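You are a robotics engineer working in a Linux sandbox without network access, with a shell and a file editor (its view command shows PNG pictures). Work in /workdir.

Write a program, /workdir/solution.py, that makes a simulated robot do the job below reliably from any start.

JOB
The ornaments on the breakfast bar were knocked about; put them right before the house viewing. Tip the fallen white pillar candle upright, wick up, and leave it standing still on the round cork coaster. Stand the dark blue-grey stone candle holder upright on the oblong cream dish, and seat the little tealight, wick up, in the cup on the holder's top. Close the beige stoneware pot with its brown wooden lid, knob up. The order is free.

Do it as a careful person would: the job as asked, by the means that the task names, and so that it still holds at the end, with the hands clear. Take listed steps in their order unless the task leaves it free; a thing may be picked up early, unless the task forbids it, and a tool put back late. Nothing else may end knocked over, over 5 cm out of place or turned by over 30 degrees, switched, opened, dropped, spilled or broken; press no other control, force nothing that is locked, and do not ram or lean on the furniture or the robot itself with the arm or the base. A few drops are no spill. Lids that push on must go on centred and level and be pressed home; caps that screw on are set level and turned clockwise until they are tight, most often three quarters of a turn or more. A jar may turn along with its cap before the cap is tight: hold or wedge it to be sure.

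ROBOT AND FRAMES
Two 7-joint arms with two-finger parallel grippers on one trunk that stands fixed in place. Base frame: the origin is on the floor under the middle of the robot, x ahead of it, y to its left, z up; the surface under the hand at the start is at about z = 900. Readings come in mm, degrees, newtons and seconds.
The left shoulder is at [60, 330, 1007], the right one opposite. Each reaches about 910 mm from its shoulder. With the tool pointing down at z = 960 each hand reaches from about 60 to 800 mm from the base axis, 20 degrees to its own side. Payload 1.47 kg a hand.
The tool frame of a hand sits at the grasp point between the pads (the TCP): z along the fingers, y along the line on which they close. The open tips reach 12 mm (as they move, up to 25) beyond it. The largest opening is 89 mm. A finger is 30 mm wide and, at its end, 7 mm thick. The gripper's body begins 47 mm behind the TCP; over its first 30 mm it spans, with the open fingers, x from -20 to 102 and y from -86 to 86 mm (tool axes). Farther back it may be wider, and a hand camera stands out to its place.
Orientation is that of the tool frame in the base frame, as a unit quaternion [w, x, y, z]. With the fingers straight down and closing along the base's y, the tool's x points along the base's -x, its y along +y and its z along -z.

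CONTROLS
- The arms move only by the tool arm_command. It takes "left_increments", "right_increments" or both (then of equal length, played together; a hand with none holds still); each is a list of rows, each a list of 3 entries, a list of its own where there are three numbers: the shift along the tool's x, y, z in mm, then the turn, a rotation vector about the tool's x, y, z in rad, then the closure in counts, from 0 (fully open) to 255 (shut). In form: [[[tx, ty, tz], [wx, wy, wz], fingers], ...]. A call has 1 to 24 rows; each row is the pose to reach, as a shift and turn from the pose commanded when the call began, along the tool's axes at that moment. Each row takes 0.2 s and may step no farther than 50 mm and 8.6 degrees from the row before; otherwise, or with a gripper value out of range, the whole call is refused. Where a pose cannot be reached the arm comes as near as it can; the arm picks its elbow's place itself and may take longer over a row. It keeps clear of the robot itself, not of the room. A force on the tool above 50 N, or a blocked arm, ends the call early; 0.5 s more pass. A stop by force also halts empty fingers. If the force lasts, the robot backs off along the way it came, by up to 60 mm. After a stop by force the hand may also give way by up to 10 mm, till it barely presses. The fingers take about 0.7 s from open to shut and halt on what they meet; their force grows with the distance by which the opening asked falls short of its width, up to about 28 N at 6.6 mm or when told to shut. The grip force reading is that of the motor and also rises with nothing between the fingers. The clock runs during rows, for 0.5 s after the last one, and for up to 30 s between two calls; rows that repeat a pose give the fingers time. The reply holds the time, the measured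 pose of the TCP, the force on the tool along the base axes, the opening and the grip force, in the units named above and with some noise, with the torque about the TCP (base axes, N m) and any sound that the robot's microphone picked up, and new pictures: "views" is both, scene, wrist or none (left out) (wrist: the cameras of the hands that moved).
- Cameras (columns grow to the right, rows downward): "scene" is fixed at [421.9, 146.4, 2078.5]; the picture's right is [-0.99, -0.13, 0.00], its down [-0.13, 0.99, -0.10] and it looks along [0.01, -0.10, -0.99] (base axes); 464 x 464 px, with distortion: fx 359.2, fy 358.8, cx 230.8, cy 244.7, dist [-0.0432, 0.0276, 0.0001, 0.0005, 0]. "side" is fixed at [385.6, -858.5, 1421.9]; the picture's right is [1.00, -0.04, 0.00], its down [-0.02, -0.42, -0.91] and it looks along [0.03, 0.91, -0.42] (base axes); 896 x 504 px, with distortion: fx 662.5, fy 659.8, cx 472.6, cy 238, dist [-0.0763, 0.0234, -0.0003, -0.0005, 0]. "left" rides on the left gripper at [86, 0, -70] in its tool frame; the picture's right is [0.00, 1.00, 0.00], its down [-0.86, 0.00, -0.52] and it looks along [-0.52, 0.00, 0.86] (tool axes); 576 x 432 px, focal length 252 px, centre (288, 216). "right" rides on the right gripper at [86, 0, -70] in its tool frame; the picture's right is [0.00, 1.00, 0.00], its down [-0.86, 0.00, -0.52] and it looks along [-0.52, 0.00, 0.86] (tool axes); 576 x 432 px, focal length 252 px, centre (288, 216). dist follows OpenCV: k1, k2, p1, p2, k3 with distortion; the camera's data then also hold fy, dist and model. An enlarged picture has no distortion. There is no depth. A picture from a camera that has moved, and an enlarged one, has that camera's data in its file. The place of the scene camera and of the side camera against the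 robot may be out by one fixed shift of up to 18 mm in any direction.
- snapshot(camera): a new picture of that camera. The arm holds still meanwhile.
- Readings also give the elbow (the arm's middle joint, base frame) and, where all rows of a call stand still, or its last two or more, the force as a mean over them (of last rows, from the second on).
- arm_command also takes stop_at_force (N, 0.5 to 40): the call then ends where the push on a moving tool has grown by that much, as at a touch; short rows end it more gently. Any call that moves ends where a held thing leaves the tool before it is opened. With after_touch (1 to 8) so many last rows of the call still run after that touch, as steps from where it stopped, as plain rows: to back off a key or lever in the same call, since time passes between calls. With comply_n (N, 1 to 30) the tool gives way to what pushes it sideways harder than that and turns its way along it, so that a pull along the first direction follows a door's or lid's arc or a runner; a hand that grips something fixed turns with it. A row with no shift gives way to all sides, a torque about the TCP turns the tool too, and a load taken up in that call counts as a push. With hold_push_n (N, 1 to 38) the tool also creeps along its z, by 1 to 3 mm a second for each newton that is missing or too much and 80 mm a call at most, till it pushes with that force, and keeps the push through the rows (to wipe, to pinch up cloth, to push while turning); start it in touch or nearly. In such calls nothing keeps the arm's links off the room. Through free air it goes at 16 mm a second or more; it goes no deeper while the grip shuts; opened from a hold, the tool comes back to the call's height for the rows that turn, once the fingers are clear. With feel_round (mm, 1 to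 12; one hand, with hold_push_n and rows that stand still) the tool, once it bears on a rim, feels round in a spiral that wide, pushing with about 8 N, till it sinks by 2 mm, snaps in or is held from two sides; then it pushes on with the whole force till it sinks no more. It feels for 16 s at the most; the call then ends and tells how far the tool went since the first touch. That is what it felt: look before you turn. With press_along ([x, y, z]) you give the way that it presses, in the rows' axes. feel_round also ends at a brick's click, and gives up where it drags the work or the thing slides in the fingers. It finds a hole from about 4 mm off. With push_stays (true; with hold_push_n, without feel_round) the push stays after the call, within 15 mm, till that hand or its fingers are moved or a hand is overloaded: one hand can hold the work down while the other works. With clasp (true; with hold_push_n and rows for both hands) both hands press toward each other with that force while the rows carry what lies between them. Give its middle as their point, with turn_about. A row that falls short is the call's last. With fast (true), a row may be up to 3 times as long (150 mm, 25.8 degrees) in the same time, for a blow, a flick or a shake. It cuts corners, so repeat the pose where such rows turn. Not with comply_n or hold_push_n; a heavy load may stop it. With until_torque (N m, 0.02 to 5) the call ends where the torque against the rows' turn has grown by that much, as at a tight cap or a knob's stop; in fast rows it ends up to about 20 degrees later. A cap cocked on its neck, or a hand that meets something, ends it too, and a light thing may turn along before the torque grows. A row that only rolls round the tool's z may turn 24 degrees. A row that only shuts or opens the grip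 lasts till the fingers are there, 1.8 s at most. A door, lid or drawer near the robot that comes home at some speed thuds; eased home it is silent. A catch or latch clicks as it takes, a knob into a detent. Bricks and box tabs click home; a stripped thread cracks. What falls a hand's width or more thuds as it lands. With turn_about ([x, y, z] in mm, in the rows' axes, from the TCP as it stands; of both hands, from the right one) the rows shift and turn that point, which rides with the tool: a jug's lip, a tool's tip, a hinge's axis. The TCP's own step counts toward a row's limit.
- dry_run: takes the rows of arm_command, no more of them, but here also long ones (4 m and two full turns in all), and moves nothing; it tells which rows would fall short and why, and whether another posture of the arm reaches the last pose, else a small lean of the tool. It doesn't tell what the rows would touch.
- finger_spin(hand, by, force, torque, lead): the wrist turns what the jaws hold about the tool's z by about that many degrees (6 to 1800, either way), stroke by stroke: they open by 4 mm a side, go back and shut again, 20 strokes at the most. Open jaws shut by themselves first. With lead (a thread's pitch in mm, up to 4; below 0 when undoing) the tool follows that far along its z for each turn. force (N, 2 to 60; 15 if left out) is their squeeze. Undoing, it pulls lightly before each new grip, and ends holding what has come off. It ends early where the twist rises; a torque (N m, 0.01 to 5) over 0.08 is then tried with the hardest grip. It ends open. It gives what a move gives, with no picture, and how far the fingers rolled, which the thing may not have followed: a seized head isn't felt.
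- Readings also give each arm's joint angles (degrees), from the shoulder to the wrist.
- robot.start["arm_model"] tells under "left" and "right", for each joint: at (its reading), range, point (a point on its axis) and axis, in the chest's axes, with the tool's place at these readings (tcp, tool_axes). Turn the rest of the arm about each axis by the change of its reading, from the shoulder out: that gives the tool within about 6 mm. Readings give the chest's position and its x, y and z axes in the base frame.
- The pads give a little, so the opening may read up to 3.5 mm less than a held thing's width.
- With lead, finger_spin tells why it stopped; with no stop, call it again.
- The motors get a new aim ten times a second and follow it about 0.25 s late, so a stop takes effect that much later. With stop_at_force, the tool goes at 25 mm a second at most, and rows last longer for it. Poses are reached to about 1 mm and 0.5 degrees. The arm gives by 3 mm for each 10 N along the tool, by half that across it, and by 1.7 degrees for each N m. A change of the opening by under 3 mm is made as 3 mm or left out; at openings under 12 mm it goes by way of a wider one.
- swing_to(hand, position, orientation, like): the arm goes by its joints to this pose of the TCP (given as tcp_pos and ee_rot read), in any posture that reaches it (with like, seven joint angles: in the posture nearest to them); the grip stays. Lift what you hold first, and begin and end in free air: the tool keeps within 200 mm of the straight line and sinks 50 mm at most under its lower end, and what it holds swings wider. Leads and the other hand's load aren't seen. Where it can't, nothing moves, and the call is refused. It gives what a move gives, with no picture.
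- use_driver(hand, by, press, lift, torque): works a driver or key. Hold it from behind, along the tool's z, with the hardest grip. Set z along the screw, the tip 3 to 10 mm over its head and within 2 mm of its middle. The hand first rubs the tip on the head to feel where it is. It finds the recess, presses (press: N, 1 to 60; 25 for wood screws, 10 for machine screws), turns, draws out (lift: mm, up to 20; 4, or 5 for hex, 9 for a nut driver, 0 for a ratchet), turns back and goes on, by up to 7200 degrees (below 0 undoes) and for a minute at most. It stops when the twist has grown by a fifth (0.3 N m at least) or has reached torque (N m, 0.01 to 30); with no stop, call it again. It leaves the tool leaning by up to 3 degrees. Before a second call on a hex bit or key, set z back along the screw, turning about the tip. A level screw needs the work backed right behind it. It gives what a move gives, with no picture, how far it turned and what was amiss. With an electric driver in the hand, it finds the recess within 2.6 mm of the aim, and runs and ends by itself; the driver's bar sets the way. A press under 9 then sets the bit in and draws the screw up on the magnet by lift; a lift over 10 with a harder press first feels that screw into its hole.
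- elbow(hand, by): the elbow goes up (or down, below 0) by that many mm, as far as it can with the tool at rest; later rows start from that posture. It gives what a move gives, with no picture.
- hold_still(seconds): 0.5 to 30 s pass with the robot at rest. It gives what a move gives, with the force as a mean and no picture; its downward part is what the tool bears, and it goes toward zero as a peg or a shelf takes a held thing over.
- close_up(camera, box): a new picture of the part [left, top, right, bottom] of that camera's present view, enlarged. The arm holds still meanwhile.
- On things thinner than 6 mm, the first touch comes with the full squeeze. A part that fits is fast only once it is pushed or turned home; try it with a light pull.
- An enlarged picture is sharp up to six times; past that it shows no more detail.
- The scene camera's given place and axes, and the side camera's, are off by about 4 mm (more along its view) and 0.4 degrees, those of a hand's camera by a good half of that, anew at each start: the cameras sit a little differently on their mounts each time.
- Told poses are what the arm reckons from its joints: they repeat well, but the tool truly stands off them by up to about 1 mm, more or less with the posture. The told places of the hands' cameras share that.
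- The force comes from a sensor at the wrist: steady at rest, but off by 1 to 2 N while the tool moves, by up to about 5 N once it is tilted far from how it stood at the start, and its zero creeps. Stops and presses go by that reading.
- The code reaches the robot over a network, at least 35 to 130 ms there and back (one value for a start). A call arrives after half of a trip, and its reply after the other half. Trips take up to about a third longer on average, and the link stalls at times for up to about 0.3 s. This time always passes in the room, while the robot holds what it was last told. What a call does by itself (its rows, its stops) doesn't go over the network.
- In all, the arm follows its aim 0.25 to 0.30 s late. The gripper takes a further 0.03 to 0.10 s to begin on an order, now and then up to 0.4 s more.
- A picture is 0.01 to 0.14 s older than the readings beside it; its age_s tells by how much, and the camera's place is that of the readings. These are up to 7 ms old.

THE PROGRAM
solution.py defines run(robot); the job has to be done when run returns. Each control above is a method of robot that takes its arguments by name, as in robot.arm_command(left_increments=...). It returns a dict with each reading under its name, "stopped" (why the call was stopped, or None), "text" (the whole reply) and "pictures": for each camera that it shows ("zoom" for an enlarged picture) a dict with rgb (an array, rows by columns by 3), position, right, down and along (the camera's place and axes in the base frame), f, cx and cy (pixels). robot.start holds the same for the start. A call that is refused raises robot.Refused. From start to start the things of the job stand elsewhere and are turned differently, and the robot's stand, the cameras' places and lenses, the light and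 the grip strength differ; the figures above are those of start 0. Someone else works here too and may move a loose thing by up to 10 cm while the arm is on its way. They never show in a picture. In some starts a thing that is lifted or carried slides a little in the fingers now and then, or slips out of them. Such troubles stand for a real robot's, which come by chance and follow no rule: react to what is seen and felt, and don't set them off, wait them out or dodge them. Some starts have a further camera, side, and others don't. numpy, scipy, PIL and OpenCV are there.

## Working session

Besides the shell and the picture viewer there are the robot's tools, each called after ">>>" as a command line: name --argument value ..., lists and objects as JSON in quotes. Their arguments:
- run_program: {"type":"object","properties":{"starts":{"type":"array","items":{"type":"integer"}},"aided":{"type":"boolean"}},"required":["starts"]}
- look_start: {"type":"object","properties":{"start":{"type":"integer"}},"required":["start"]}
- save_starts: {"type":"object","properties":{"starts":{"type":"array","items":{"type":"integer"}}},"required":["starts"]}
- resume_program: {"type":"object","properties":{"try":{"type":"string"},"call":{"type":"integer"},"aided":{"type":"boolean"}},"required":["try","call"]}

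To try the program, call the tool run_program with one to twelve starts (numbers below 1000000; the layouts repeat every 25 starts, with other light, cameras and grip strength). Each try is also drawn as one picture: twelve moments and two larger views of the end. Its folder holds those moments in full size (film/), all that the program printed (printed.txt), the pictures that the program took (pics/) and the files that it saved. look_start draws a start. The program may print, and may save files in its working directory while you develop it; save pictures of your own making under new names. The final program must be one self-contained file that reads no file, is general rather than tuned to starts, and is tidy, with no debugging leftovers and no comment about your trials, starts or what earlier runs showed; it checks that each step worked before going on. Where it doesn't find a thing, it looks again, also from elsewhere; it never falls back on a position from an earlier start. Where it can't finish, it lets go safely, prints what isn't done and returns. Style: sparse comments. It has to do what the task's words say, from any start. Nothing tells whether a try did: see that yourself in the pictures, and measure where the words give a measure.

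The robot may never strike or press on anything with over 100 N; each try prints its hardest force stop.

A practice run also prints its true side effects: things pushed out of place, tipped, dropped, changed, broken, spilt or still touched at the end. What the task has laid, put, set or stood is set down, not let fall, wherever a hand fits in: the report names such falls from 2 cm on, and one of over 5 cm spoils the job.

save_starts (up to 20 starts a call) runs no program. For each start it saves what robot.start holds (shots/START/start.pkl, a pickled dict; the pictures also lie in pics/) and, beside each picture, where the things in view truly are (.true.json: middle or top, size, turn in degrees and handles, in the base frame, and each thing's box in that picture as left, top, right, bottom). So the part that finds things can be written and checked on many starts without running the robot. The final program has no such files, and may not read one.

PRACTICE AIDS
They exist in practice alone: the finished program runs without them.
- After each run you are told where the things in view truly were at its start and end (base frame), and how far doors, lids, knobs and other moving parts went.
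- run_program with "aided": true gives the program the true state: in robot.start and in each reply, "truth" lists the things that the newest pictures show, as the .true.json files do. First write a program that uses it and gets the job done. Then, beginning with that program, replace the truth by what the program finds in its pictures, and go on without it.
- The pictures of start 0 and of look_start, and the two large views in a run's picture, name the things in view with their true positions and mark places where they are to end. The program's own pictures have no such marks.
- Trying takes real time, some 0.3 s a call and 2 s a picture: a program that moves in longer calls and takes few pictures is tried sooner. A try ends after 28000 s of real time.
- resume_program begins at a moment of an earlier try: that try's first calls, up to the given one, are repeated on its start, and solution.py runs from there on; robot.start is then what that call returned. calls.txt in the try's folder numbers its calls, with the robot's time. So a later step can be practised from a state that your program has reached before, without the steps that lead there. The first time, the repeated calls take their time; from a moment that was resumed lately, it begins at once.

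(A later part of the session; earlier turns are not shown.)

View /workdir/dev/m1.png

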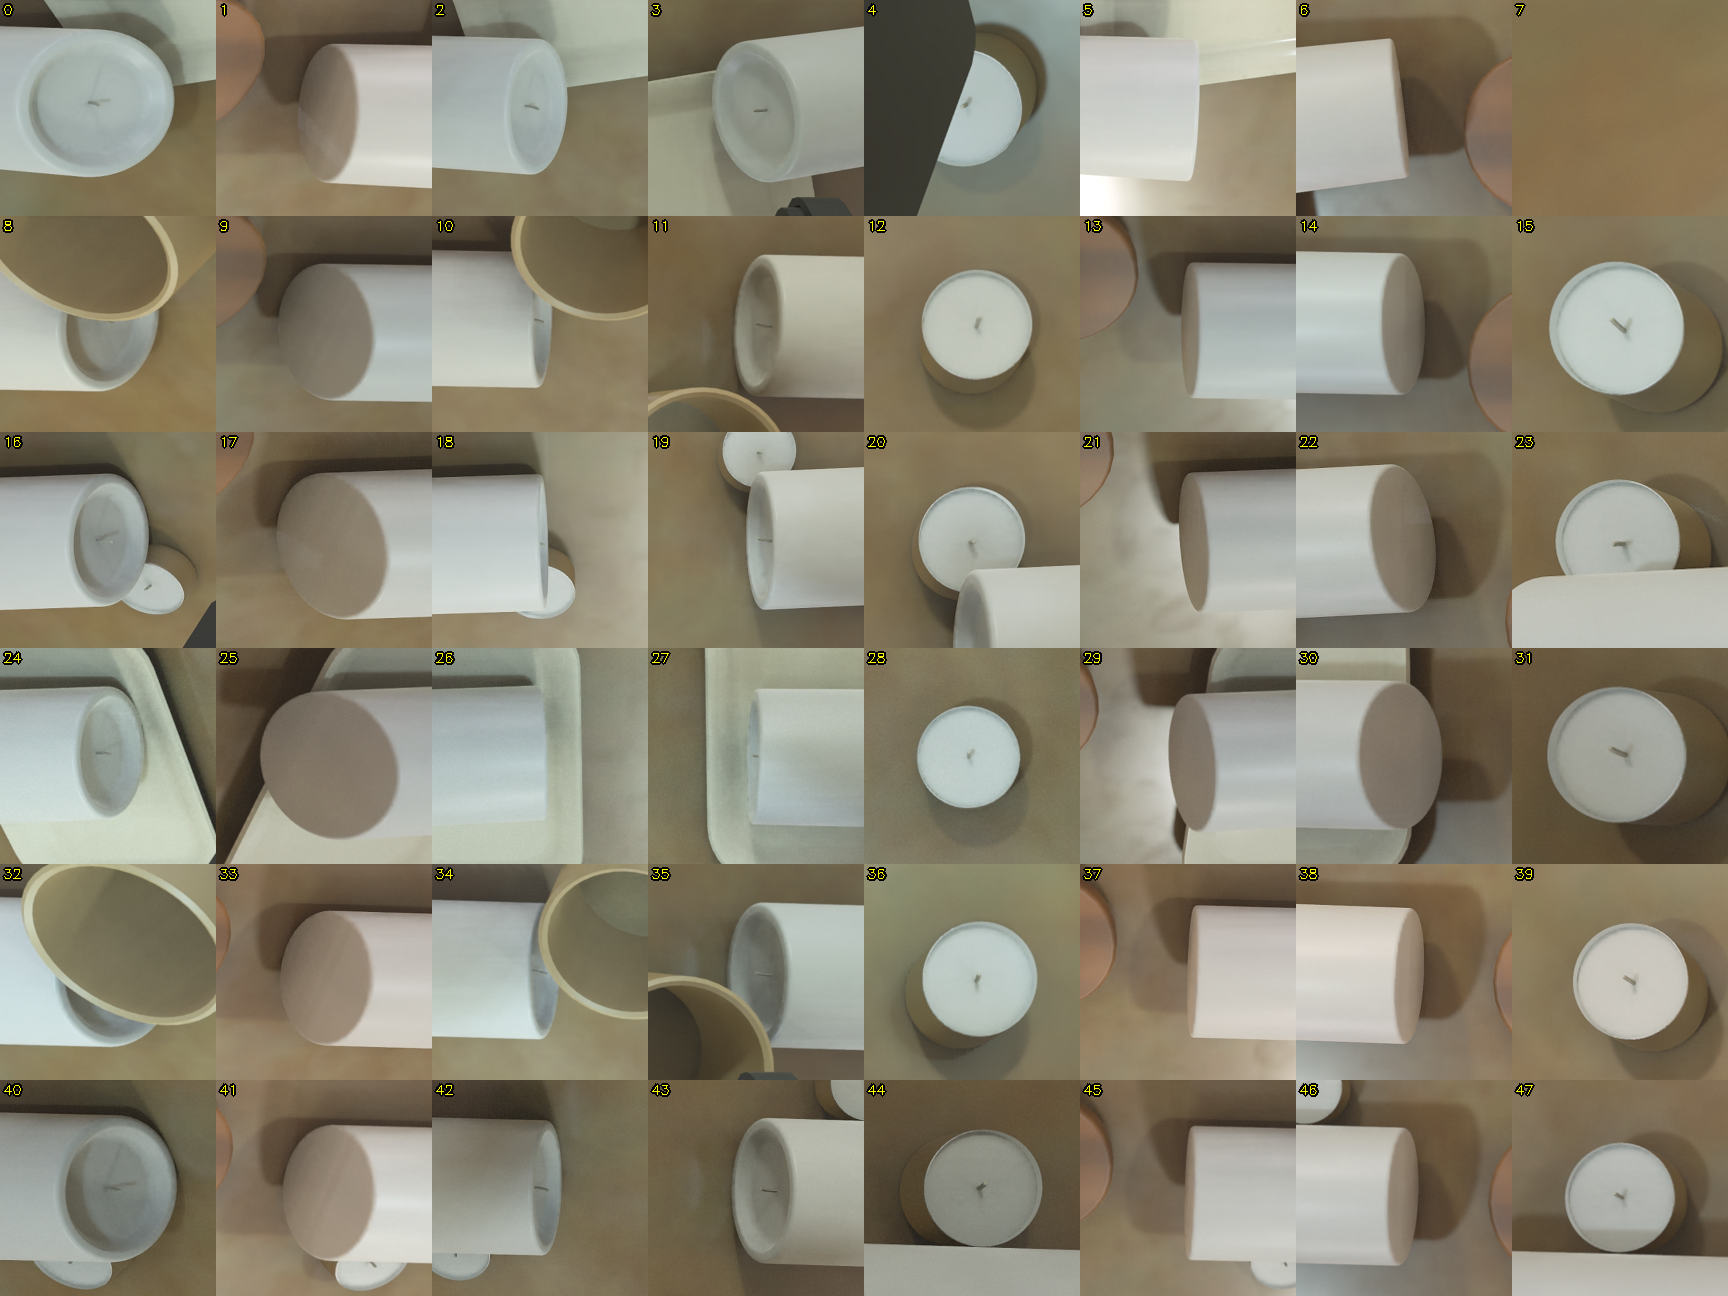

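```bash
cd /workdir && cat build.sh && wc -l src/*.py dev/*.py && cat src/a_kin.py src/b_world.py
```

```text
#!/bin/bash
cd /workdir; cat src/[a-f]_*.py "$@" > solution.py && python -m py_compile solution.py && wc -l solution.py
   120 src/a_kin.py
   188 src/b_world.py
   338 src/c_see.py
   180 src/d_plan.py
   135 src/e_hand.py
   218 src/f_job.py
    20 dev/aided.py
   103 dev/ba.py
    57 dev/base0.py
    29 dev/e1.py
    32 dev/e2.py
    17 dev/e3.py
    74 dev/job1.py
    92 dev/job2.py
   105 dev/job3.py
    13 dev/only_survey.py
    74 dev/spy.py
    10 dev/t1.py
    13 dev/t10.py
    27 dev/t11.py
    12 dev/t12.py
     4 dev/t13.py
     7 dev/t14.py
    10 dev/t15.py
    21 dev/t16.py
     6 dev/t17.py
    17 dev/t2.py
     5 dev/t3.py
    19 dev/t4.py
     7 dev/t5.py
    12 dev/t6.py
    31 dev/t7.py
    12 dev/t8.py
    11 dev/t9.py
  2019 total
from dataclasses import dataclass, replace
from itertools import product

import cv2
import numpy as np
from scipy import ndimage
from scipy.spatial.transform import Rotation

TABLE = 900.0
UP = np.array([0.0, 0.0, 1.0])
FLAT = np.array([1.0, 1.0, 0.0])
WIDE_OPEN = 88.8


def norm(v):
    return np.linalg.norm(v, axis=-1)


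def unit(v):
    v = np.asarray(v, float)
    return v / (norm(v)[..., None] + 1e-12)


def scaled(amount, v):
    return np.asarray(amount, float)[..., None] * v


def rot(v):
    v = np.asarray(v, float)
    return Rotation.from_rotvec(v.reshape(-1, 3)).as_matrix().reshape(v.shape + (3,))


def rotvec(R):
    return Rotation.from_matrix(R.reshape(-1, 3, 3)).as_rotvec().reshape(R.shape[:-1])


def apply(R, v):
    return np.einsum("...ij,...j->...i", R, v)


def inverse(R):
    return np.swapaxes(R, -1, -2)


def heading(yaw):
    return np.stack([np.cos(yaw), np.sin(yaw), np.zeros_like(yaw, float)], -1)


def bearing(v):
    return np.arctan2(v[..., 1], v[..., 0])


def aim(yaw, tilt):
    """Tool axes with the camera on the side of yaw and the fingers tilted that way."""
    return rot(scaled(yaw, UP)) @ rot(scaled(tilt, [0, -1, 0])) @ np.diag([1.0, -1, -1])


def turning(one, other):
    """The rotation vector that takes one direction to the other."""
    return np.arccos(np.clip(one @ other, -1, 1)) * unit(np.cross(one, other) + [1e-9, 0, 0])


def grid(low, high, step):
    xs, ys = (np.arange(a, b, step) for a, b in zip(low, high))
    return np.stack(np.meshgrid(xs, ys, [0.0], indexing="ij"), -1)[:, :, 0]


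def fingertip(opening):
    """How far the tips reach beyond the TCP: they swing on 55 mm links."""
    return np.sqrt(55.0 ** 2 - (opening / 2 - 8.9) ** 2) - 30.0


class Kinematics:
    def __init__(self, model, chest):
        self.at = np.radians(model["at"])
        self.low, self.high = np.radians(model["range"]).T
        self.point = np.array(model["point"]) + chest
        self.axis = unit(model["axis"])
        self.tcp = np.array(model["tcp"]) + chest
        self.tool = Rotation.from_matrix(np.array(model["tool_axes"]).T).as_matrix()
        self.shoulder = self.point[0]

    def forward(self, q):
        R, t = np.tile(np.eye(3), (len(q), 1, 1)), np.zeros((len(q), 3))
        turns = rot(scaled(q - self.at, self.axis))
        points, axes = [], []
        for i in range(7):
            points.append(R @ self.point[i] + t)
            axes.append(R @ self.axis[i])
            R = R @ turns[:, i]
            t = points[i] - R @ self.point[i]
        return np.stack(points, 1), np.stack(axes, 1), R @ self.tcp + t, R @ self.tool

    def follow(self, q, p, R, rounds):
        """Least joint motion to the poses, as the arm does it; also gives the miss in mm."""
        for _ in range(rounds):
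            points, axes, here, facing = self.forward(q)
            error = np.hstack([(p - here) / 250, rotvec(R @ inverse(facing))])
            J = np.concatenate([np.cross(axes, here[:, None] - points) / 250, axes], 2)
            step = apply(J, np.linalg.solve(inverse(J) @ J + 1e-3 * np.eye(6), error[..., None])[..., 0])
            step /= np.maximum(1, np.abs(step).max(1, keepdims=True) / 0.5)
            q = np.clip(q + step, self.low, self.high)
        return q, 250 * norm(error)

    def postures(self, p, R, swivel):
        """Elbow-up postures for the poses, with the elbow swung aside by about swivel."""
        q = np.tile(np.radians([0.0, 0, 0, 100, 0, 60, 0]), (len(p), 1))
        q[:, 0] = bearing(p - 200 * R[:, :, 2] - self.shoulder) * self.axis[0, 2] + swivel
        q[:, 2] = -swivel
        _, axes, _, facing = self.forward(q)
        roll = (rotvec(R @ inverse(facing)) * axes[:, 6]).sum(1)
        q[:, 6] = np.clip(roll, self.low[6], self.high[6])
        return self.follow(q, p, R, 14)

    def strain(self, q, elbow):
        room = np.degrees(np.minimum(q - self.low, self.high - q))
        room[:, 3] = np.minimum(room[:, 3], np.degrees(q[:, 3]) - 22)
        inward = (self.shoulder[1] - elbow[:, 1]) * np.sign(self.shoulder[1])
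        return (4 * np.exp(-room / 7).sum(1) + np.exp((self.shoulder[2] + 40 - elbow[:, 2]) / 50)
                + np.exp((inward - 260) / 30))


class Part:
    """A convex body from rings of (radius, height, how plainly the ring shows as a crease)."""

    def __init__(self, sides, profile, stretch=(0, 0, 0), turn=0):
        radius, height, crease = np.array(profile, float).T
        around = heading(np.radians((np.arange(sides) + 0.5) * 360 / sides + turn))
        rings = scaled(radius[:, None] / np.cos(np.pi / sides), around) + scaled(height[:, None], UP)
        rings += np.sign(around) * stretch
        across, upward = np.roll(rings, -1, 1) - rings, np.diff(rings, axis=0)
        walls, cap = unit(np.cross(across[:-1], upward)), np.tile(UP, (1, sides, 1))
        faces = np.concatenate([-cap, walls, cap])
        starts, spans, one, other = (np.concatenate(pair).reshape(-1, 3) for pair in (
            (rings, rings[:-1]), (across, upward), (faces[:-1], np.roll(walls, 1, 1)), (faces[1:], walls)))
        counts = np.ceil(norm(spans) / (norm(np.ptp(rings, axis=(0, 1))) / 24)).astype(int)
        edge = np.repeat(np.arange(len(spans)), counts)
        along = np.concatenate([(np.arange(n) + 0.5) / n for n in counts])
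        self.corners = rings.reshape(-1, 3)
        self.points = starts[edge] + scaled(along, spans[edge])
        self.spans = spans[edge] / counts[edge, None]
        self.normals = np.stack([one[edge], other[edge]])
        self.crease = np.r_[np.repeat(crease, sides), np.zeros(upward.size // 3)][edge]

    def showing(self, eye):
        """How plainly each edge point shows from there."""
        one, other = (self.normals * (eye - self.points)).sum(-1) > 0
        return np.where(one != other, 1.0, one * self.crease)


PARTS = {
    "candle": [Part(48, [(34, 0, 0.5), (34, 114.5, 0.3)])],
    "dish": [Part(32, [(20, 0, 0), (32.5, 12, 0), (32.5, 14, 0)], stretch=(62.5, 27.5, 0))],
    "holder": [Part(6, [(33.1, 0, 0), (33.1, 44, 0), (27, 62, 0)], turn=22),
               Part(8, [(20, 62, 0), (25.9, 69, 0), (29.4, 80, 0), (31.9, 100, 0), (31.5, 111, 0), (27.8, 121, 0.2),
                        (23.9, 124, 0), (19.6, 124, 1)])],
    "pot": [Part(32, [(39.2, 0, 0), (39.8, 73, 0.7), (35.5, 73, 0.7)])],
    "coaster": [Part(32, [(49.7, 0, 0), (49.7, 4, 0)])],
    "lid": [Part(24, [(41.3, 5.3, 0), (41.3, 14, 0.2)]), Part(16, [(6, 16.5, 0), (9.2, 25, 0), (5.9, 32, 0.3)])],
    "tealight": [Part(32, [(18.5, 0, 0), (18.9, 15.3, 1)])],
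}
# Each thing's bulk as discs (radius, from, to) along its axis, measured from its foot.
DISCS = {
    "candle": [(34, 0, 117)],
    "coaster": [(50, 0, 6)],
    "holder": [(38, 0, 62), (33, 62, 124)],
    "dish": [(64, 0, 16)],
    "tealight": [(19, 0, 17)],
    "lid": [(42, 0, 16.5), (9.5, 16.5, 32)],
    "pot": [(40, 0, 75)],
}
TRAYS = {"coaster", "dish"}


@dataclass
class Goal:
    """What a thing belongs on, how high its foot then is, and by how many mm and degrees it may be off."""
    onto: str
    rise: float
    aside: float
    lean: float


GOALS = {"candle": Goal("coaster", 6, 10, 5), "lid": Goal("pot", 70, 4, 2.5),
         "holder": Goal("dish", 6, 10, 5), "tealight": Goal("holder", 107, 5, 8)}


@dataclass
class Thing:
    name: str
    foot: np.ndarray
    R: np.ndarray

    @property
    def parts(self):
        return PARTS[self.name]

    @property
    def axis(self):
        return self.R[:, 2]

    @property
    def height(self):
        return self.parts[-1].corners[:, 2].max()

    @property
    def middle(self):
        return self.at(self.height / 2)

    @property
    def top(self):
        return max(self.placed(part.corners)[:, 2].max() for part in self.parts)

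    @property
    def radius(self):
        return DISCS[self.name][0][0]

    @property
    def lean(self):
        return np.degrees(norm(turning(self.axis, UP)))

    @property
    def upright(self):
        return self.lean < 35

    def at(self, height):
        return self.foot + scaled(height, self.axis)

    def placed(self, points):
        return self.foot + points @ self.R.T

    def moved(self, shift, turn=np.eye(3), pivot=None):
        pivot = self.middle if pivot is None else pivot
        return replace(self, foot=pivot + turn @ (self.foot - pivot) + shift, R=turn @ self.R)

    def reversed(self):
        return self.moved(0, rot(np.pi * self.R[:, 1]))

    def distance(self, points):
        x, y, along = np.moveaxis((points - self.foot) @ self.R, -1, 0)
        across = np.hypot(np.maximum(np.abs(x) - 37, 0) if self.name == "dish" else x, y)
        gaps = []
        for radius, low, high in DISCS[self.name]:
            out, over = across - radius, np.maximum(low - along, along - high)
            gaps.append(np.hypot(np.maximum(out, 0), np.maximum(over, 0)) + np.minimum(np.maximum(out, over), 0))
        return np.min(gaps, 0)

    def spheres(self):
        rows = []
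        for radius, low, high in DISCS[self.name]:
            size = min(radius, high - low, 16) / 2
            ring = heading(np.arange(8) * np.pi / 4) @ self.R.T * (radius - size)
            for level in np.linspace(low + size, high - size, 1 + int((high - low) // 35)):
                rows += [[*point, size, 5] for point in self.at(level) + ring]
        return np.array(rows)


def tool_spheres(opening):
    """The hand as rows of x, y, z, radius and the gap that counts as near."""
    h, tip = opening / 2, fingertip(opening)
    half = [(x, h + 3.5, tip - 3.5, 3.5, 1.5) for x in (-11.5, 0, 11.5)]
    half += [(x, h + 6.5, tip - 18, 6.5, 1.5) for x in (-9, 9)]
    half += [(0, h + 14, tip - 40, 14, 2), (0, h + 28, tip - 62, 12, 4), (0, h + 30, tip - 80, 12, 4),
             (0, 28, -69, 22, 2), (0, 22, -100, 30, 5), (0, 14, -135, 38, 8)]
    middle = [(0, 0, -69, 22, 2), (0, 0, -185, 45, 10), (0, 0, -250, 50, 12), (-45, 0, -86, 21, 5),
              (-45, 0, -108, 21, 5), (88, 0, -78, 22, 5), (55, 0, -108, 12, 5)]
    return np.array(half + [(x, -y, *rest) for x, y, *rest in half] + middle, float)


def arm_spheres(points, axes):
    wrist, forearm = points[:, 5], points[:, 3] - points[:, 5]
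    centres = [wrist + 40 * axes[:, 5], wrist - 40 * axes[:, 5]] + [wrist + k * forearm for k in (0.25, 0.5, 0.75, 1)]
    return np.stack(centres, 1), np.array([[50, 12]] * 2 + [[62, 15]] * 4, float)


class World:
    def __init__(self):
        self.things = {}
        self.clutter = lambda points: np.full(points.shape[:-1], 500.0)

    def besides(self, *names):
        return [thing for name, thing in self.things.items() if name not in names]

    def gap(self, points, skip=()):
        return np.min([points[..., 2] - TABLE] + [thing.distance(points) for thing in self.besides(*skip)], 0)

    def nearness(self, centres, sizes, skip=()):
        """About 1 where a sphere touches something, toward 0 where all are well clear."""
        radius, near = sizes[..., 0], sizes[..., 1]
        depth = np.maximum((radius - self.gap(centres, skip)) / near, (radius - self.clutter(centres) - 5) / np.maximum(near, 9))
        return np.where(depth > 0, 1 + depth, np.exp(np.minimum(depth, 0))).max(-1)

    def goal(self, name):
        return Thing(name, self.things[GOALS[name].onto].at(GOALS[name].rise), np.eye(3))

    def in_place(self, name):
        goal = GOALS[name]
        if name not in self.things or goal.onto not in self.things:
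            return False
        off = self.things[name].foot - self.goal(name).foot
        return norm(off * FLAT) < goal.aside and abs(off[2]) < 6 and self.things[name].lean < goal.lean

    def free_spots(self, name, near):
        """Places with room all round for the named thing, the nearest first."""
        spots = grid((380, -250), (640, 400), 40).reshape(-1, 3)
        probes = spots + UP * (TABLE + 45)
        spots = spots[np.min([self.clutter(probes)] + [thing.distance(probes) for thing in self.besides(name)], 0) > 110]
        return spots[np.argsort(norm((spots - near) * FLAT))] + UP * TABLE
```

```bash
cd /workdir && cat src/c_see.py
```

```text
CAMERA_PLACE = np.array([86.0, 0.0, -70.7])
CAMERA_AXES = rot([0, -np.arcsin(0.517), 0]) @ np.array([[0, -1.0, 0], [1, 0, 0], [0, 0, 1]])
# The outline of an open finger as its camera sees it, in tool axes.
FINGER_OUTLINE = np.array([(15.4, 51.6, -4), (15.4, 51.6, 11.1), (15.4, 46.1, 11.1), (14.4, 44.4, 11.5),
                           (-14.4, 44.4, 11.5), (-14.4, 44.4, -16)])
# Least and greatest tones of each thing, against those of the bar.
TONES = {
    "candle": [(0.1, -0.15, -0.29), (0.8, -0.04, -0.13)],
    "coaster": [(-0.2, -0.02, 0.0), (0.45, 0.11, 0.13)],
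    "holder": [(-0.6, -0.15, -0.35), (-0.1, -0.06, -0.23)],
    "dish": [(0.25, -0.14, -0.22), (0.75, -0.06, -0.08)],
    "tealight": [(0.1, -0.16, -0.29), (0.8, -0.04, -0.12)],
    "lid": [(-0.5, 0.06, -0.12), (0.2, 0.24, 0.11)],
    "pot": [(-0.55, -0.03, -0.05), (0.25, 0.12, 0.14)],
}
# The rating from which on a thing counts as seen.
SEEN = 0.3
WORK_AREA = np.array([(220.0, -560.0), (860.0, 640.0)])


def sample(image, pixels):
    """The image at pixels given as complex numbers, column + i row."""
    where = np.zeros((pixels.size // 256 + 1, 256), np.complex64)
    where.ravel()[:pixels.size] = pixels.ravel()
    found = cv2.remap(image, where[..., None].view(np.float32), None, cv2.INTER_LINEAR)
    return found.reshape(where.size, -1)[:pixels.size].reshape(pixels.shape + image.shape[2:])


def blur(image, sigma):
    return cv2.GaussianBlur(image, (0, 0), sigma)


def tones(rgb):
    """Brightness, red over green and green over blue, all as logarithms."""
    mix = np.array([[1 / 3, 1 / 3, 1 / 3], [1, -1, 0], [0, 1, -1]], np.float32)
    return cv2.transform(np.log(rgb.astype(np.float32) + 20), mix)


def crisp_edges(tone):
    """Crisp edges as vectors up to 1 long, at twice the angle of their normal."""
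    smooth = np.dstack([blur(tone[..., 0], 0.8), 2 * blur(tone[..., 1:], 1.3)])
    slope = cv2.Scharr(smooth, -1, 1, 0) + 1j * cv2.Scharr(smooth, -1, 0, 1)
    doubled = ((slope / 32) ** 2).sum(-1)
    strength, normal = np.sqrt(np.abs(doubled)), np.exp(0.5j * np.angle(doubled))
    rows, columns = np.indices(strength.shape)
    beside = sum(sample(strength, columns + 1j * rows + step * normal) for step in (-2, 2)) / 2
    ridge = np.maximum(strength - beside, 0)
    ridge /= cv2.dilate(ridge, np.ones((5, 5))) + 0.003 + 5 * np.mean(ridge[ridge < 0.02])
    ridge[[0, 1, 2, -3, -2, -1]] = ridge[:, [0, 1, 2, -3, -2, -1]] = 0
    return np.dstack([(ridge * normal ** 2).real, (ridge * normal ** 2).imag]).astype(np.float32)


def hand_hulls(opening):
    """Convex hulls of what a hand's camera sees of that hand."""
    h, tip = opening / 2, fingertip(opening)
    finger = [(h - 1, tip + 1), (h + 9, tip + 1), (h + 13, tip - 16), (h + 13, tip - 55), (h - 2, tip - 55)]
    links = [(h, tip - 39), (h + 17, tip - 39), (h + 48, tip - 80), (h - 10, tip - 60)]
    hulls = [[(x, side * y, z) for x in (-17, 17) for y, z in hull] for hull in (finger, links) for side in (-1, 1)]
    return [np.array(hull) for hull in hulls + [list(product((-20, 19), (-45, 45), (-46, -62)))]]


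class View:
    """A hand camera's picture, taken at tool pose (p, R)."""

    def __init__(self, picture, p, R, opening, mount=CAMERA_PLACE, bar_tone=None):
        self.eye, self.axes = p + R @ mount, R @ CAMERA_AXES
        self.f, self.centre = picture["f"], picture["cx"] - 0.5 + 1j * (picture["cy"] - 0.5)
        self.tone = tones(picture["rgb"])
        self.edges = crisp_edges(self.tone)
        self.bar_tone, self.cache = bar_tone, {}
        self.free = np.ones(self.tone.shape[:2], np.float32)
        for hull in hand_hulls(opening):
            self.paint(self.free, p + hull @ R.T, 0)

    def project(self, points):
        x, y, z = np.moveaxis((points - self.eye) @ self.axes, -1, 0)
        return self.centre + self.f * (x + 1j * y) / np.maximum(z, 5)

    def paint(self, image, corners, value):
        pixels = self.project(corners)
        outline = cv2.convexHull(np.c_[pixels.real, pixels.imag].round().astype(np.int32))
        cv2.fillConvexPoly(image, outline, float(value))
        cv2.polylines(image, [outline], True, float(value), 4)

    def distance_to(self, thing, part):
        return norm(thing.placed(part.corners.mean(0)) - self.eye)

    def depths(self, things):
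        """For each pixel, how far off the nearest part is that covers it."""
        depth = self.free * 9999
        parts = [(self.distance_to(thing, part), thing.placed(part.corners)) for thing in things for part in thing.parts]
        for distance, corners in sorted(parts, key=lambda pair: -pair[0]):
            if ((corners - self.eye) @ self.axes[:, 2]).min() > 5:
                self.paint(depth, corners, distance)
        return depth * self.free

    def outline(self, thing, others=None):
        """The thing's edge points, their normals in the picture, their lengths and which are in sight."""
        depth = None if others is None else self.depths([thing, *others])
        rows = []
        for part in thing.parts:
            weight = part.showing((self.eye - thing.foot) @ thing.R)
            points, spans = thing.placed(part.points[weight > 0]), part.spans[weight > 0] @ thing.R.T
            pixels = self.project(points)
            run = self.project(points + spans) - pixels + 1e-9
            seen = np.ones(len(points)) if depth is None else sample(depth, pixels) > self.distance_to(thing, part) - 1
            length = weight[weight > 0] * np.abs(run) * norm(points - self.eye) / self.f
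            rows.append((points, 1j * run / np.abs(run), length, seen))
        return [np.concatenate(column) for column in zip(*rows)]

    def response(self, pixels, normals, spread=0):
        """How well edges run through the pixels, give or take spread pixels."""
        spread = round(2 * spread) / 2
        if spread not in self.cache:
            self.cache[spread] = blur(self.edges, spread) * np.hypot(1, 1.2 * spread) if spread else self.edges
        found = sample(self.cache[spread], pixels)
        return found[..., 0] * (normals ** 2).real + found[..., 1] * (normals ** 2).imag

    def likeness(self, name, points):
        """How well the colour seen at the points suits the named thing."""
        if name not in self.cache:
            tone = blur(self.tone, 1.5) - self.bar_tone
            excess = (tone - np.clip(tone, *TONES[name])) / (0.15, 0.045, 0.06)
            self.cache[name] = (np.exp(-(excess ** 2).sum(-1)) * self.free).astype(np.float32)
        return sample(self.cache[name], self.project(points))

    def shows(self, points):
        return sample(self.free, self.project(points))

    def share_in_sight(self, thing, others):
        _, _, length, seen = self.outline(thing, others)
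        return seen @ length / length.sum()

    def bar_tones(self):
        points = grid(*WORK_AREA, 8).reshape(-1, 3) + UP * TABLE
        return sample(self.tone, self.project(points[self.shows(points) > 0.99]))


def fit(thing, views, slack, reach, others=(), axes=np.eye(3), pivot=None):
    """Draws the thing's outline onto edges up to reach mm away; slack is its freedom to shift and turn."""
    state = np.zeros(6)
    pivot = thing.middle if pivot is None else pivot
    shifts, turns = np.split(np.kron(np.eye(2), axes) * slack, 2)
    posed = thing
    for shrink in np.r_[np.geomspace(1, 0.12, 7), 0, 0]:
        A, b = np.eye(6), -state
        for view in views:
            points, normals, length, seen = view.outline(posed, others)
            scale = view.f / norm(posed.middle - view.eye)
            width = max(shrink * reach * scale / 1.5, 1.1)
            steps = np.linspace(-2.5, 2.5, 2 * int(3 * width) + 1) * width
            pixels = view.project(points)
            pull = np.maximum(view.response(pixels[:, None] + steps * normals[:, None], normals[:, None]), 0) ** 2
            pull *= np.exp(-0.5 * (steps / width) ** 2)
            total = pull.sum(1)
            weight = seen * length * total / (total + 0.3) / (width ** 2 * 6)
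            nudges = shifts.T[:, None] + np.cross(turns.T[:, None], points - pivot - shifts @ state)
            J = ((view.project(points + 1e-3 * nudges) - pixels) * normals.conj()).real * 1e3
            A = A + J * weight @ J.T
            b = b + J @ (weight * (pull @ steps) / (total + 1e-9))
        state = state + np.linalg.solve(A, b)
        posed = thing.moved(shifts @ state, rot(turns @ state), pivot)
    return posed


def rating(thing, views, others=()):
    """From 0 to 1, how well the pictures bear out the thing's outline and colour."""
    matched = coloured = sighted = 0
    for view in views:
        points, normals, length, seen = view.outline(thing, others)
        share = seen * length / length.sum()
        near = view.project(points)[:, None] + np.linspace(-0.8, 0.8, 3) * normals[:, None]
        matched += share @ view.response(near, normals[:, None]).max(1)
        coloured += share @ view.likeness(thing.name, points + 0.25 * (thing.middle - points))
        sighted += share.sum()
    return matched / (sighted + 0.1) * min(1, 1.6 * coloured / (sighted + 1e-9))


def rests(name):
    """The ways in which the named thing may stand or lie over the origin."""
    def posed(height, yaw, lean=0):
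        thing = Thing(name, np.zeros(3), rot(UP * np.radians(yaw)) @ rot([0, np.radians(lean), 0]))
        return thing.moved(UP * (TABLE + height) - (thing.middle if lean else 0))

    yaws = {"dish": range(0, 180, 9), "holder": range(0, 180, 15)}.get(name, [0])
    poses = [posed(0, yaw) for yaw in yaws]
    if name == "candle":
        poses += [posed(34, yaw, 90) for yaw in range(0, 180, 12)] + [posed(47, yaw, 78) for yaw in range(0, 360, 12)]
    if name == "holder":
        poses += [posed(33, yaw, 90) for yaw in range(0, 360, 12)]
    return poses


def scan(pose, views, depths, places, step):
    """A rough rating of the pose shifted to each of the places."""
    matched, coloured, sighted = np.zeros((3, len(places)))
    tiles = np.round(places / 140) @ [1, 100, 0]
    for tile, (view, depth) in product(np.unique(tiles), zip(views, depths)):
        inside = tiles == tile
        thing = pose.moved(places[inside].mean(0))
        points, normals, length, _ = (column[::2] for column in view.outline(thing))
        shifts, share = (places[inside] - places[inside].mean(0))[:, None], length / length.sum()
        pixels = view.project(points + shifts)
        seen = sample(depth, pixels) > norm(thing.middle + shifts - view.eye)
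        spread = min(0.45 * step * view.f / norm(thing.middle - view.eye), 5)
        matched[inside] += (seen * np.minimum(view.response(pixels, normals, spread), 0.8)) @ share
        coloured[inside] += (seen * view.likeness(pose.name, points + 0.25 * (thing.middle - points) + shifts)) @ share
        sighted[inside] += seen @ share
    return matched / (sighted + 0.3) * np.minimum(1, 1.6 * coloured / (sighted + 1e-9))


def settle(thing, views, others, reach=8):
    """Fits a thing that rests where it is thought to be."""
    if not thing.upright:
        return fit(thing, views, [10, 10, 5, 0.1, 0.1, 0.15], reach, others)
    if thing.name not in ("dish", "holder"):
        return fit(thing, views, [10, 10, 0.3, 0, 0, 0], reach, others)
    return fit(thing, views, [10, 10, 0.3, 0, 0, 0.15], reach, others)


def confirmed(things, views):
    """Those of the things that the views show where they were."""
    kept = {}
    for name, thing in things.items():
        others = [other for other in things.values() if other is not thing]
        posed = settle(thing, views, others)
        if rating(posed, views, others) > SEEN and norm(posed.middle - thing.middle) < 8:
            kept[name] = thing
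    return kept


def seated(thing, others):
    """The thing set on any tray that lies under it, or None where another thing already is."""
    for other in others:
        names = {thing.name, other.name}
        gap = other.distance(thing.middle * FLAT + UP * (TABLE + 3))
        if not (names & TRAYS and names & GOALS.keys()):
            if other.distance(thing.middle) < 0.4 * thing.radius:
                return None
        elif other.name in TRAYS and thing.upright and gap < 0:
            thing = thing.moved(UP * (TABLE + 6 - thing.foot[2]))
    return thing


def search(name, views, others, area=WORK_AREA, hunches=()):
    """Ratings and poses for the named thing within the area or as the hunches have it, the best first."""
    step = 4 if name == "tealight" else 6
    places = grid(*area, step).reshape(-1, 3)
    hits, suited, depths = [], {}, [view.depths(others) for view in views]
    for pose in rests(name):
        level = round(pose.middle[2])
        if level not in suited:
            probes = places[:, None] + UP * level + 0.4 * pose.radius * heading(np.arange(6) * np.pi / 3)
            colour = sum(view.likeness(name, probes) for view in views).sum(1)
            shown = sum(view.shows(probes) for view in views).sum(1)
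            suited[level] = places[colour > (0.1 if name == "pot" else 0.35) * shown + 0.5]
        marks = scan(pose, views, depths, suited[level], step)
        hits += [(marks[i], pose.moved(suited[level][i])) for i in np.argsort(-marks)[:60]]
    tries = []
    for _, hit in sorted(hits, key=lambda pair: -pair[0]):
        if len(tries) == 7:
            break
        if all(norm(hit.middle - other.middle) + 60 * norm(hit.R - other.R).max() > 14 for other in tries):
            tries += filter(None, [seated(hit, others)])
    fits = [settle(thing, views, others) for thing in (*tries, *hunches)]
    return sorted(((rating(thing, views, others), thing) for thing in fits), key=lambda pair: -pair[0])


def wick_mark(thing, view):
    """How far a dark speck stands out at the middle of the thing's top."""
    face = grid((-16, -16), (16.1, 16.1), 0.4) + UP * (thing.height - 2)
    shade = sample(view.tone[..., 0], view.project(thing.placed(face)))
    speck = cv2.morphologyEx(blur(shade, 1.2), cv2.MORPH_BLACKHAT, np.ones((13, 13)))
    return speck[20:-20, 20:-20].max() / (np.percentile(speck, 90) + 0.015)


def camera_mount(pictures):
    """Where a camera truly sits on its tool, told by the open fingers in its pictures."""
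    corners = np.stack([FINGER_OUTLINE, FINGER_OUTLINE * (1, -1, 1)])
    spans = np.repeat(np.diff(corners, axis=1), 10, 1)
    points = np.repeat(corners[:, :-1], 10, 1) + scaled(np.tile(np.linspace(0.1, 0.9, 10), 5), spans)
    points, spans = points.reshape(-1, 3), spans.reshape(-1, 3)
    views = [View(picture, np.zeros(3), np.eye(3), WIDE_OPEN) for picture in pictures]
    run = views[0].project(points + spans) - views[0].project(points)
    normals, share = 1j * run / np.abs(run), np.sqrt(np.abs(run)) / np.sqrt(np.abs(run)).sum()
    best = np.zeros(3)
    for step, count, spread in ((1.2, 10, 1.5), (0.4, 5, 1), (0.12, 5, 0)):
        shifts = best + step * np.array(list(product(range(-count, count + 1), repeat=3)))
        pixels = views[0].project(points - shifts[:, None])
        marks = np.mean([view.response(pixels, normals, spread) @ share for view in views], 0)
        best = shifts[marks.argmax()]
    return CAMERA_PLACE + best


def clutter(views, things):
    """A function for the distance to all else on the bar: what no picture sees past to the bare top."""
    step = 10.0
    heights = np.arange(45, 480, step)
    cells = grid(*(WORK_AREA + [(90, -100), (100, 200)]), step)[:, :, None] + scaled(TABLE + heights, UP)
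    bare, foreign = np.zeros((2, *cells.shape[:-1]), int)
    for view in views:
        plain = (blur(view.tone, 1.5) - view.bar_tone > (-0.75, -0.11, -0.10)).all(-1).astype(np.uint8)
        plain = cv2.dilate(cv2.erode(plain, np.ones((9, 9))), np.ones((5, 5)))
        unexplained = cv2.erode((view.depths(things) > 9000).astype(np.uint8), np.ones((5, 5)))
        pixels = view.project(cells)
        bare += sample(unexplained & plain, pixels)
        foreign += sample(unexplained & (1 - plain), pixels)
    solid = (bare == 0) & (heights < 390) & np.all([thing.distance(cells) > 14 for thing in things], 0)
    layer = ndimage.binary_opening((solid & (foreign > 1))[..., :4].sum(2) > 1, np.ones((3, 3)))
    beside = ndimage.distance_transform_edt(~layer) * step
    for level, height in enumerate(heights):
        spread = ndimage.binary_dilation(layer) & (beside < 12 + 0.1 * height) & (foreign[..., level] > 0)
        layer = solid[..., level] = ndimage.binary_opening(solid[..., level] & (layer | spread), np.ones((2, 2)))
    field = step * np.where(solid, -ndimage.distance_transform_edt(solid), ndimage.distance_transform_edt(~solid) - 0.5)

    def distance(points):
        index = (points - cells[0, 0, 0]) / step
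        beyond = step * norm(index - np.clip(index, 0, np.array(field.shape) - 1))
        return ndimage.map_coordinates(field, np.moveaxis(index, -1, 0), order=1, mode="nearest") + beyond

    return distance if solid.any() else World().clutter


def in_grip(thing, view, p, R, opening):
    """The best rating and pose of a held thing, which may have slid down and swung between the pads."""
    long = thing.height > 60
    slack = [5, 0.5, 5, 0.012, 0.2, 0.012] if long else [0.5, 0.5, 5, 0.012, 0.06, 0.012]
    pads, across = p + R[:, 2] * 5, R[:, 1]
    axes = np.column_stack([unit(np.cross(across, UP)), across, UP])
    squeeze = R @ np.diag([1, min(1, opening / 68) if thing.name == "candle" else 1, 1]) @ R.T
    thing = replace(thing, R=squeeze @ thing.R)
    tries = [thing.moved(-UP * slide, rot(across * np.radians(swing)), pads)
             for slide in (0, 5, 10) for swing in ((0, -12, 12, -25, 25, -38, 38) if long else (0,))]
    fits = [fit(start, [view], slack, 5, (), axes, pads) for start in tries]
    mark, posed = max(((rating(posed, [view]), posed) for posed in fits), key=lambda pair: pair[0])
    return mark, replace(posed, R=Rotation.from_matrix(np.linalg.solve(squeeze, posed.R)).as_matrix())
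```

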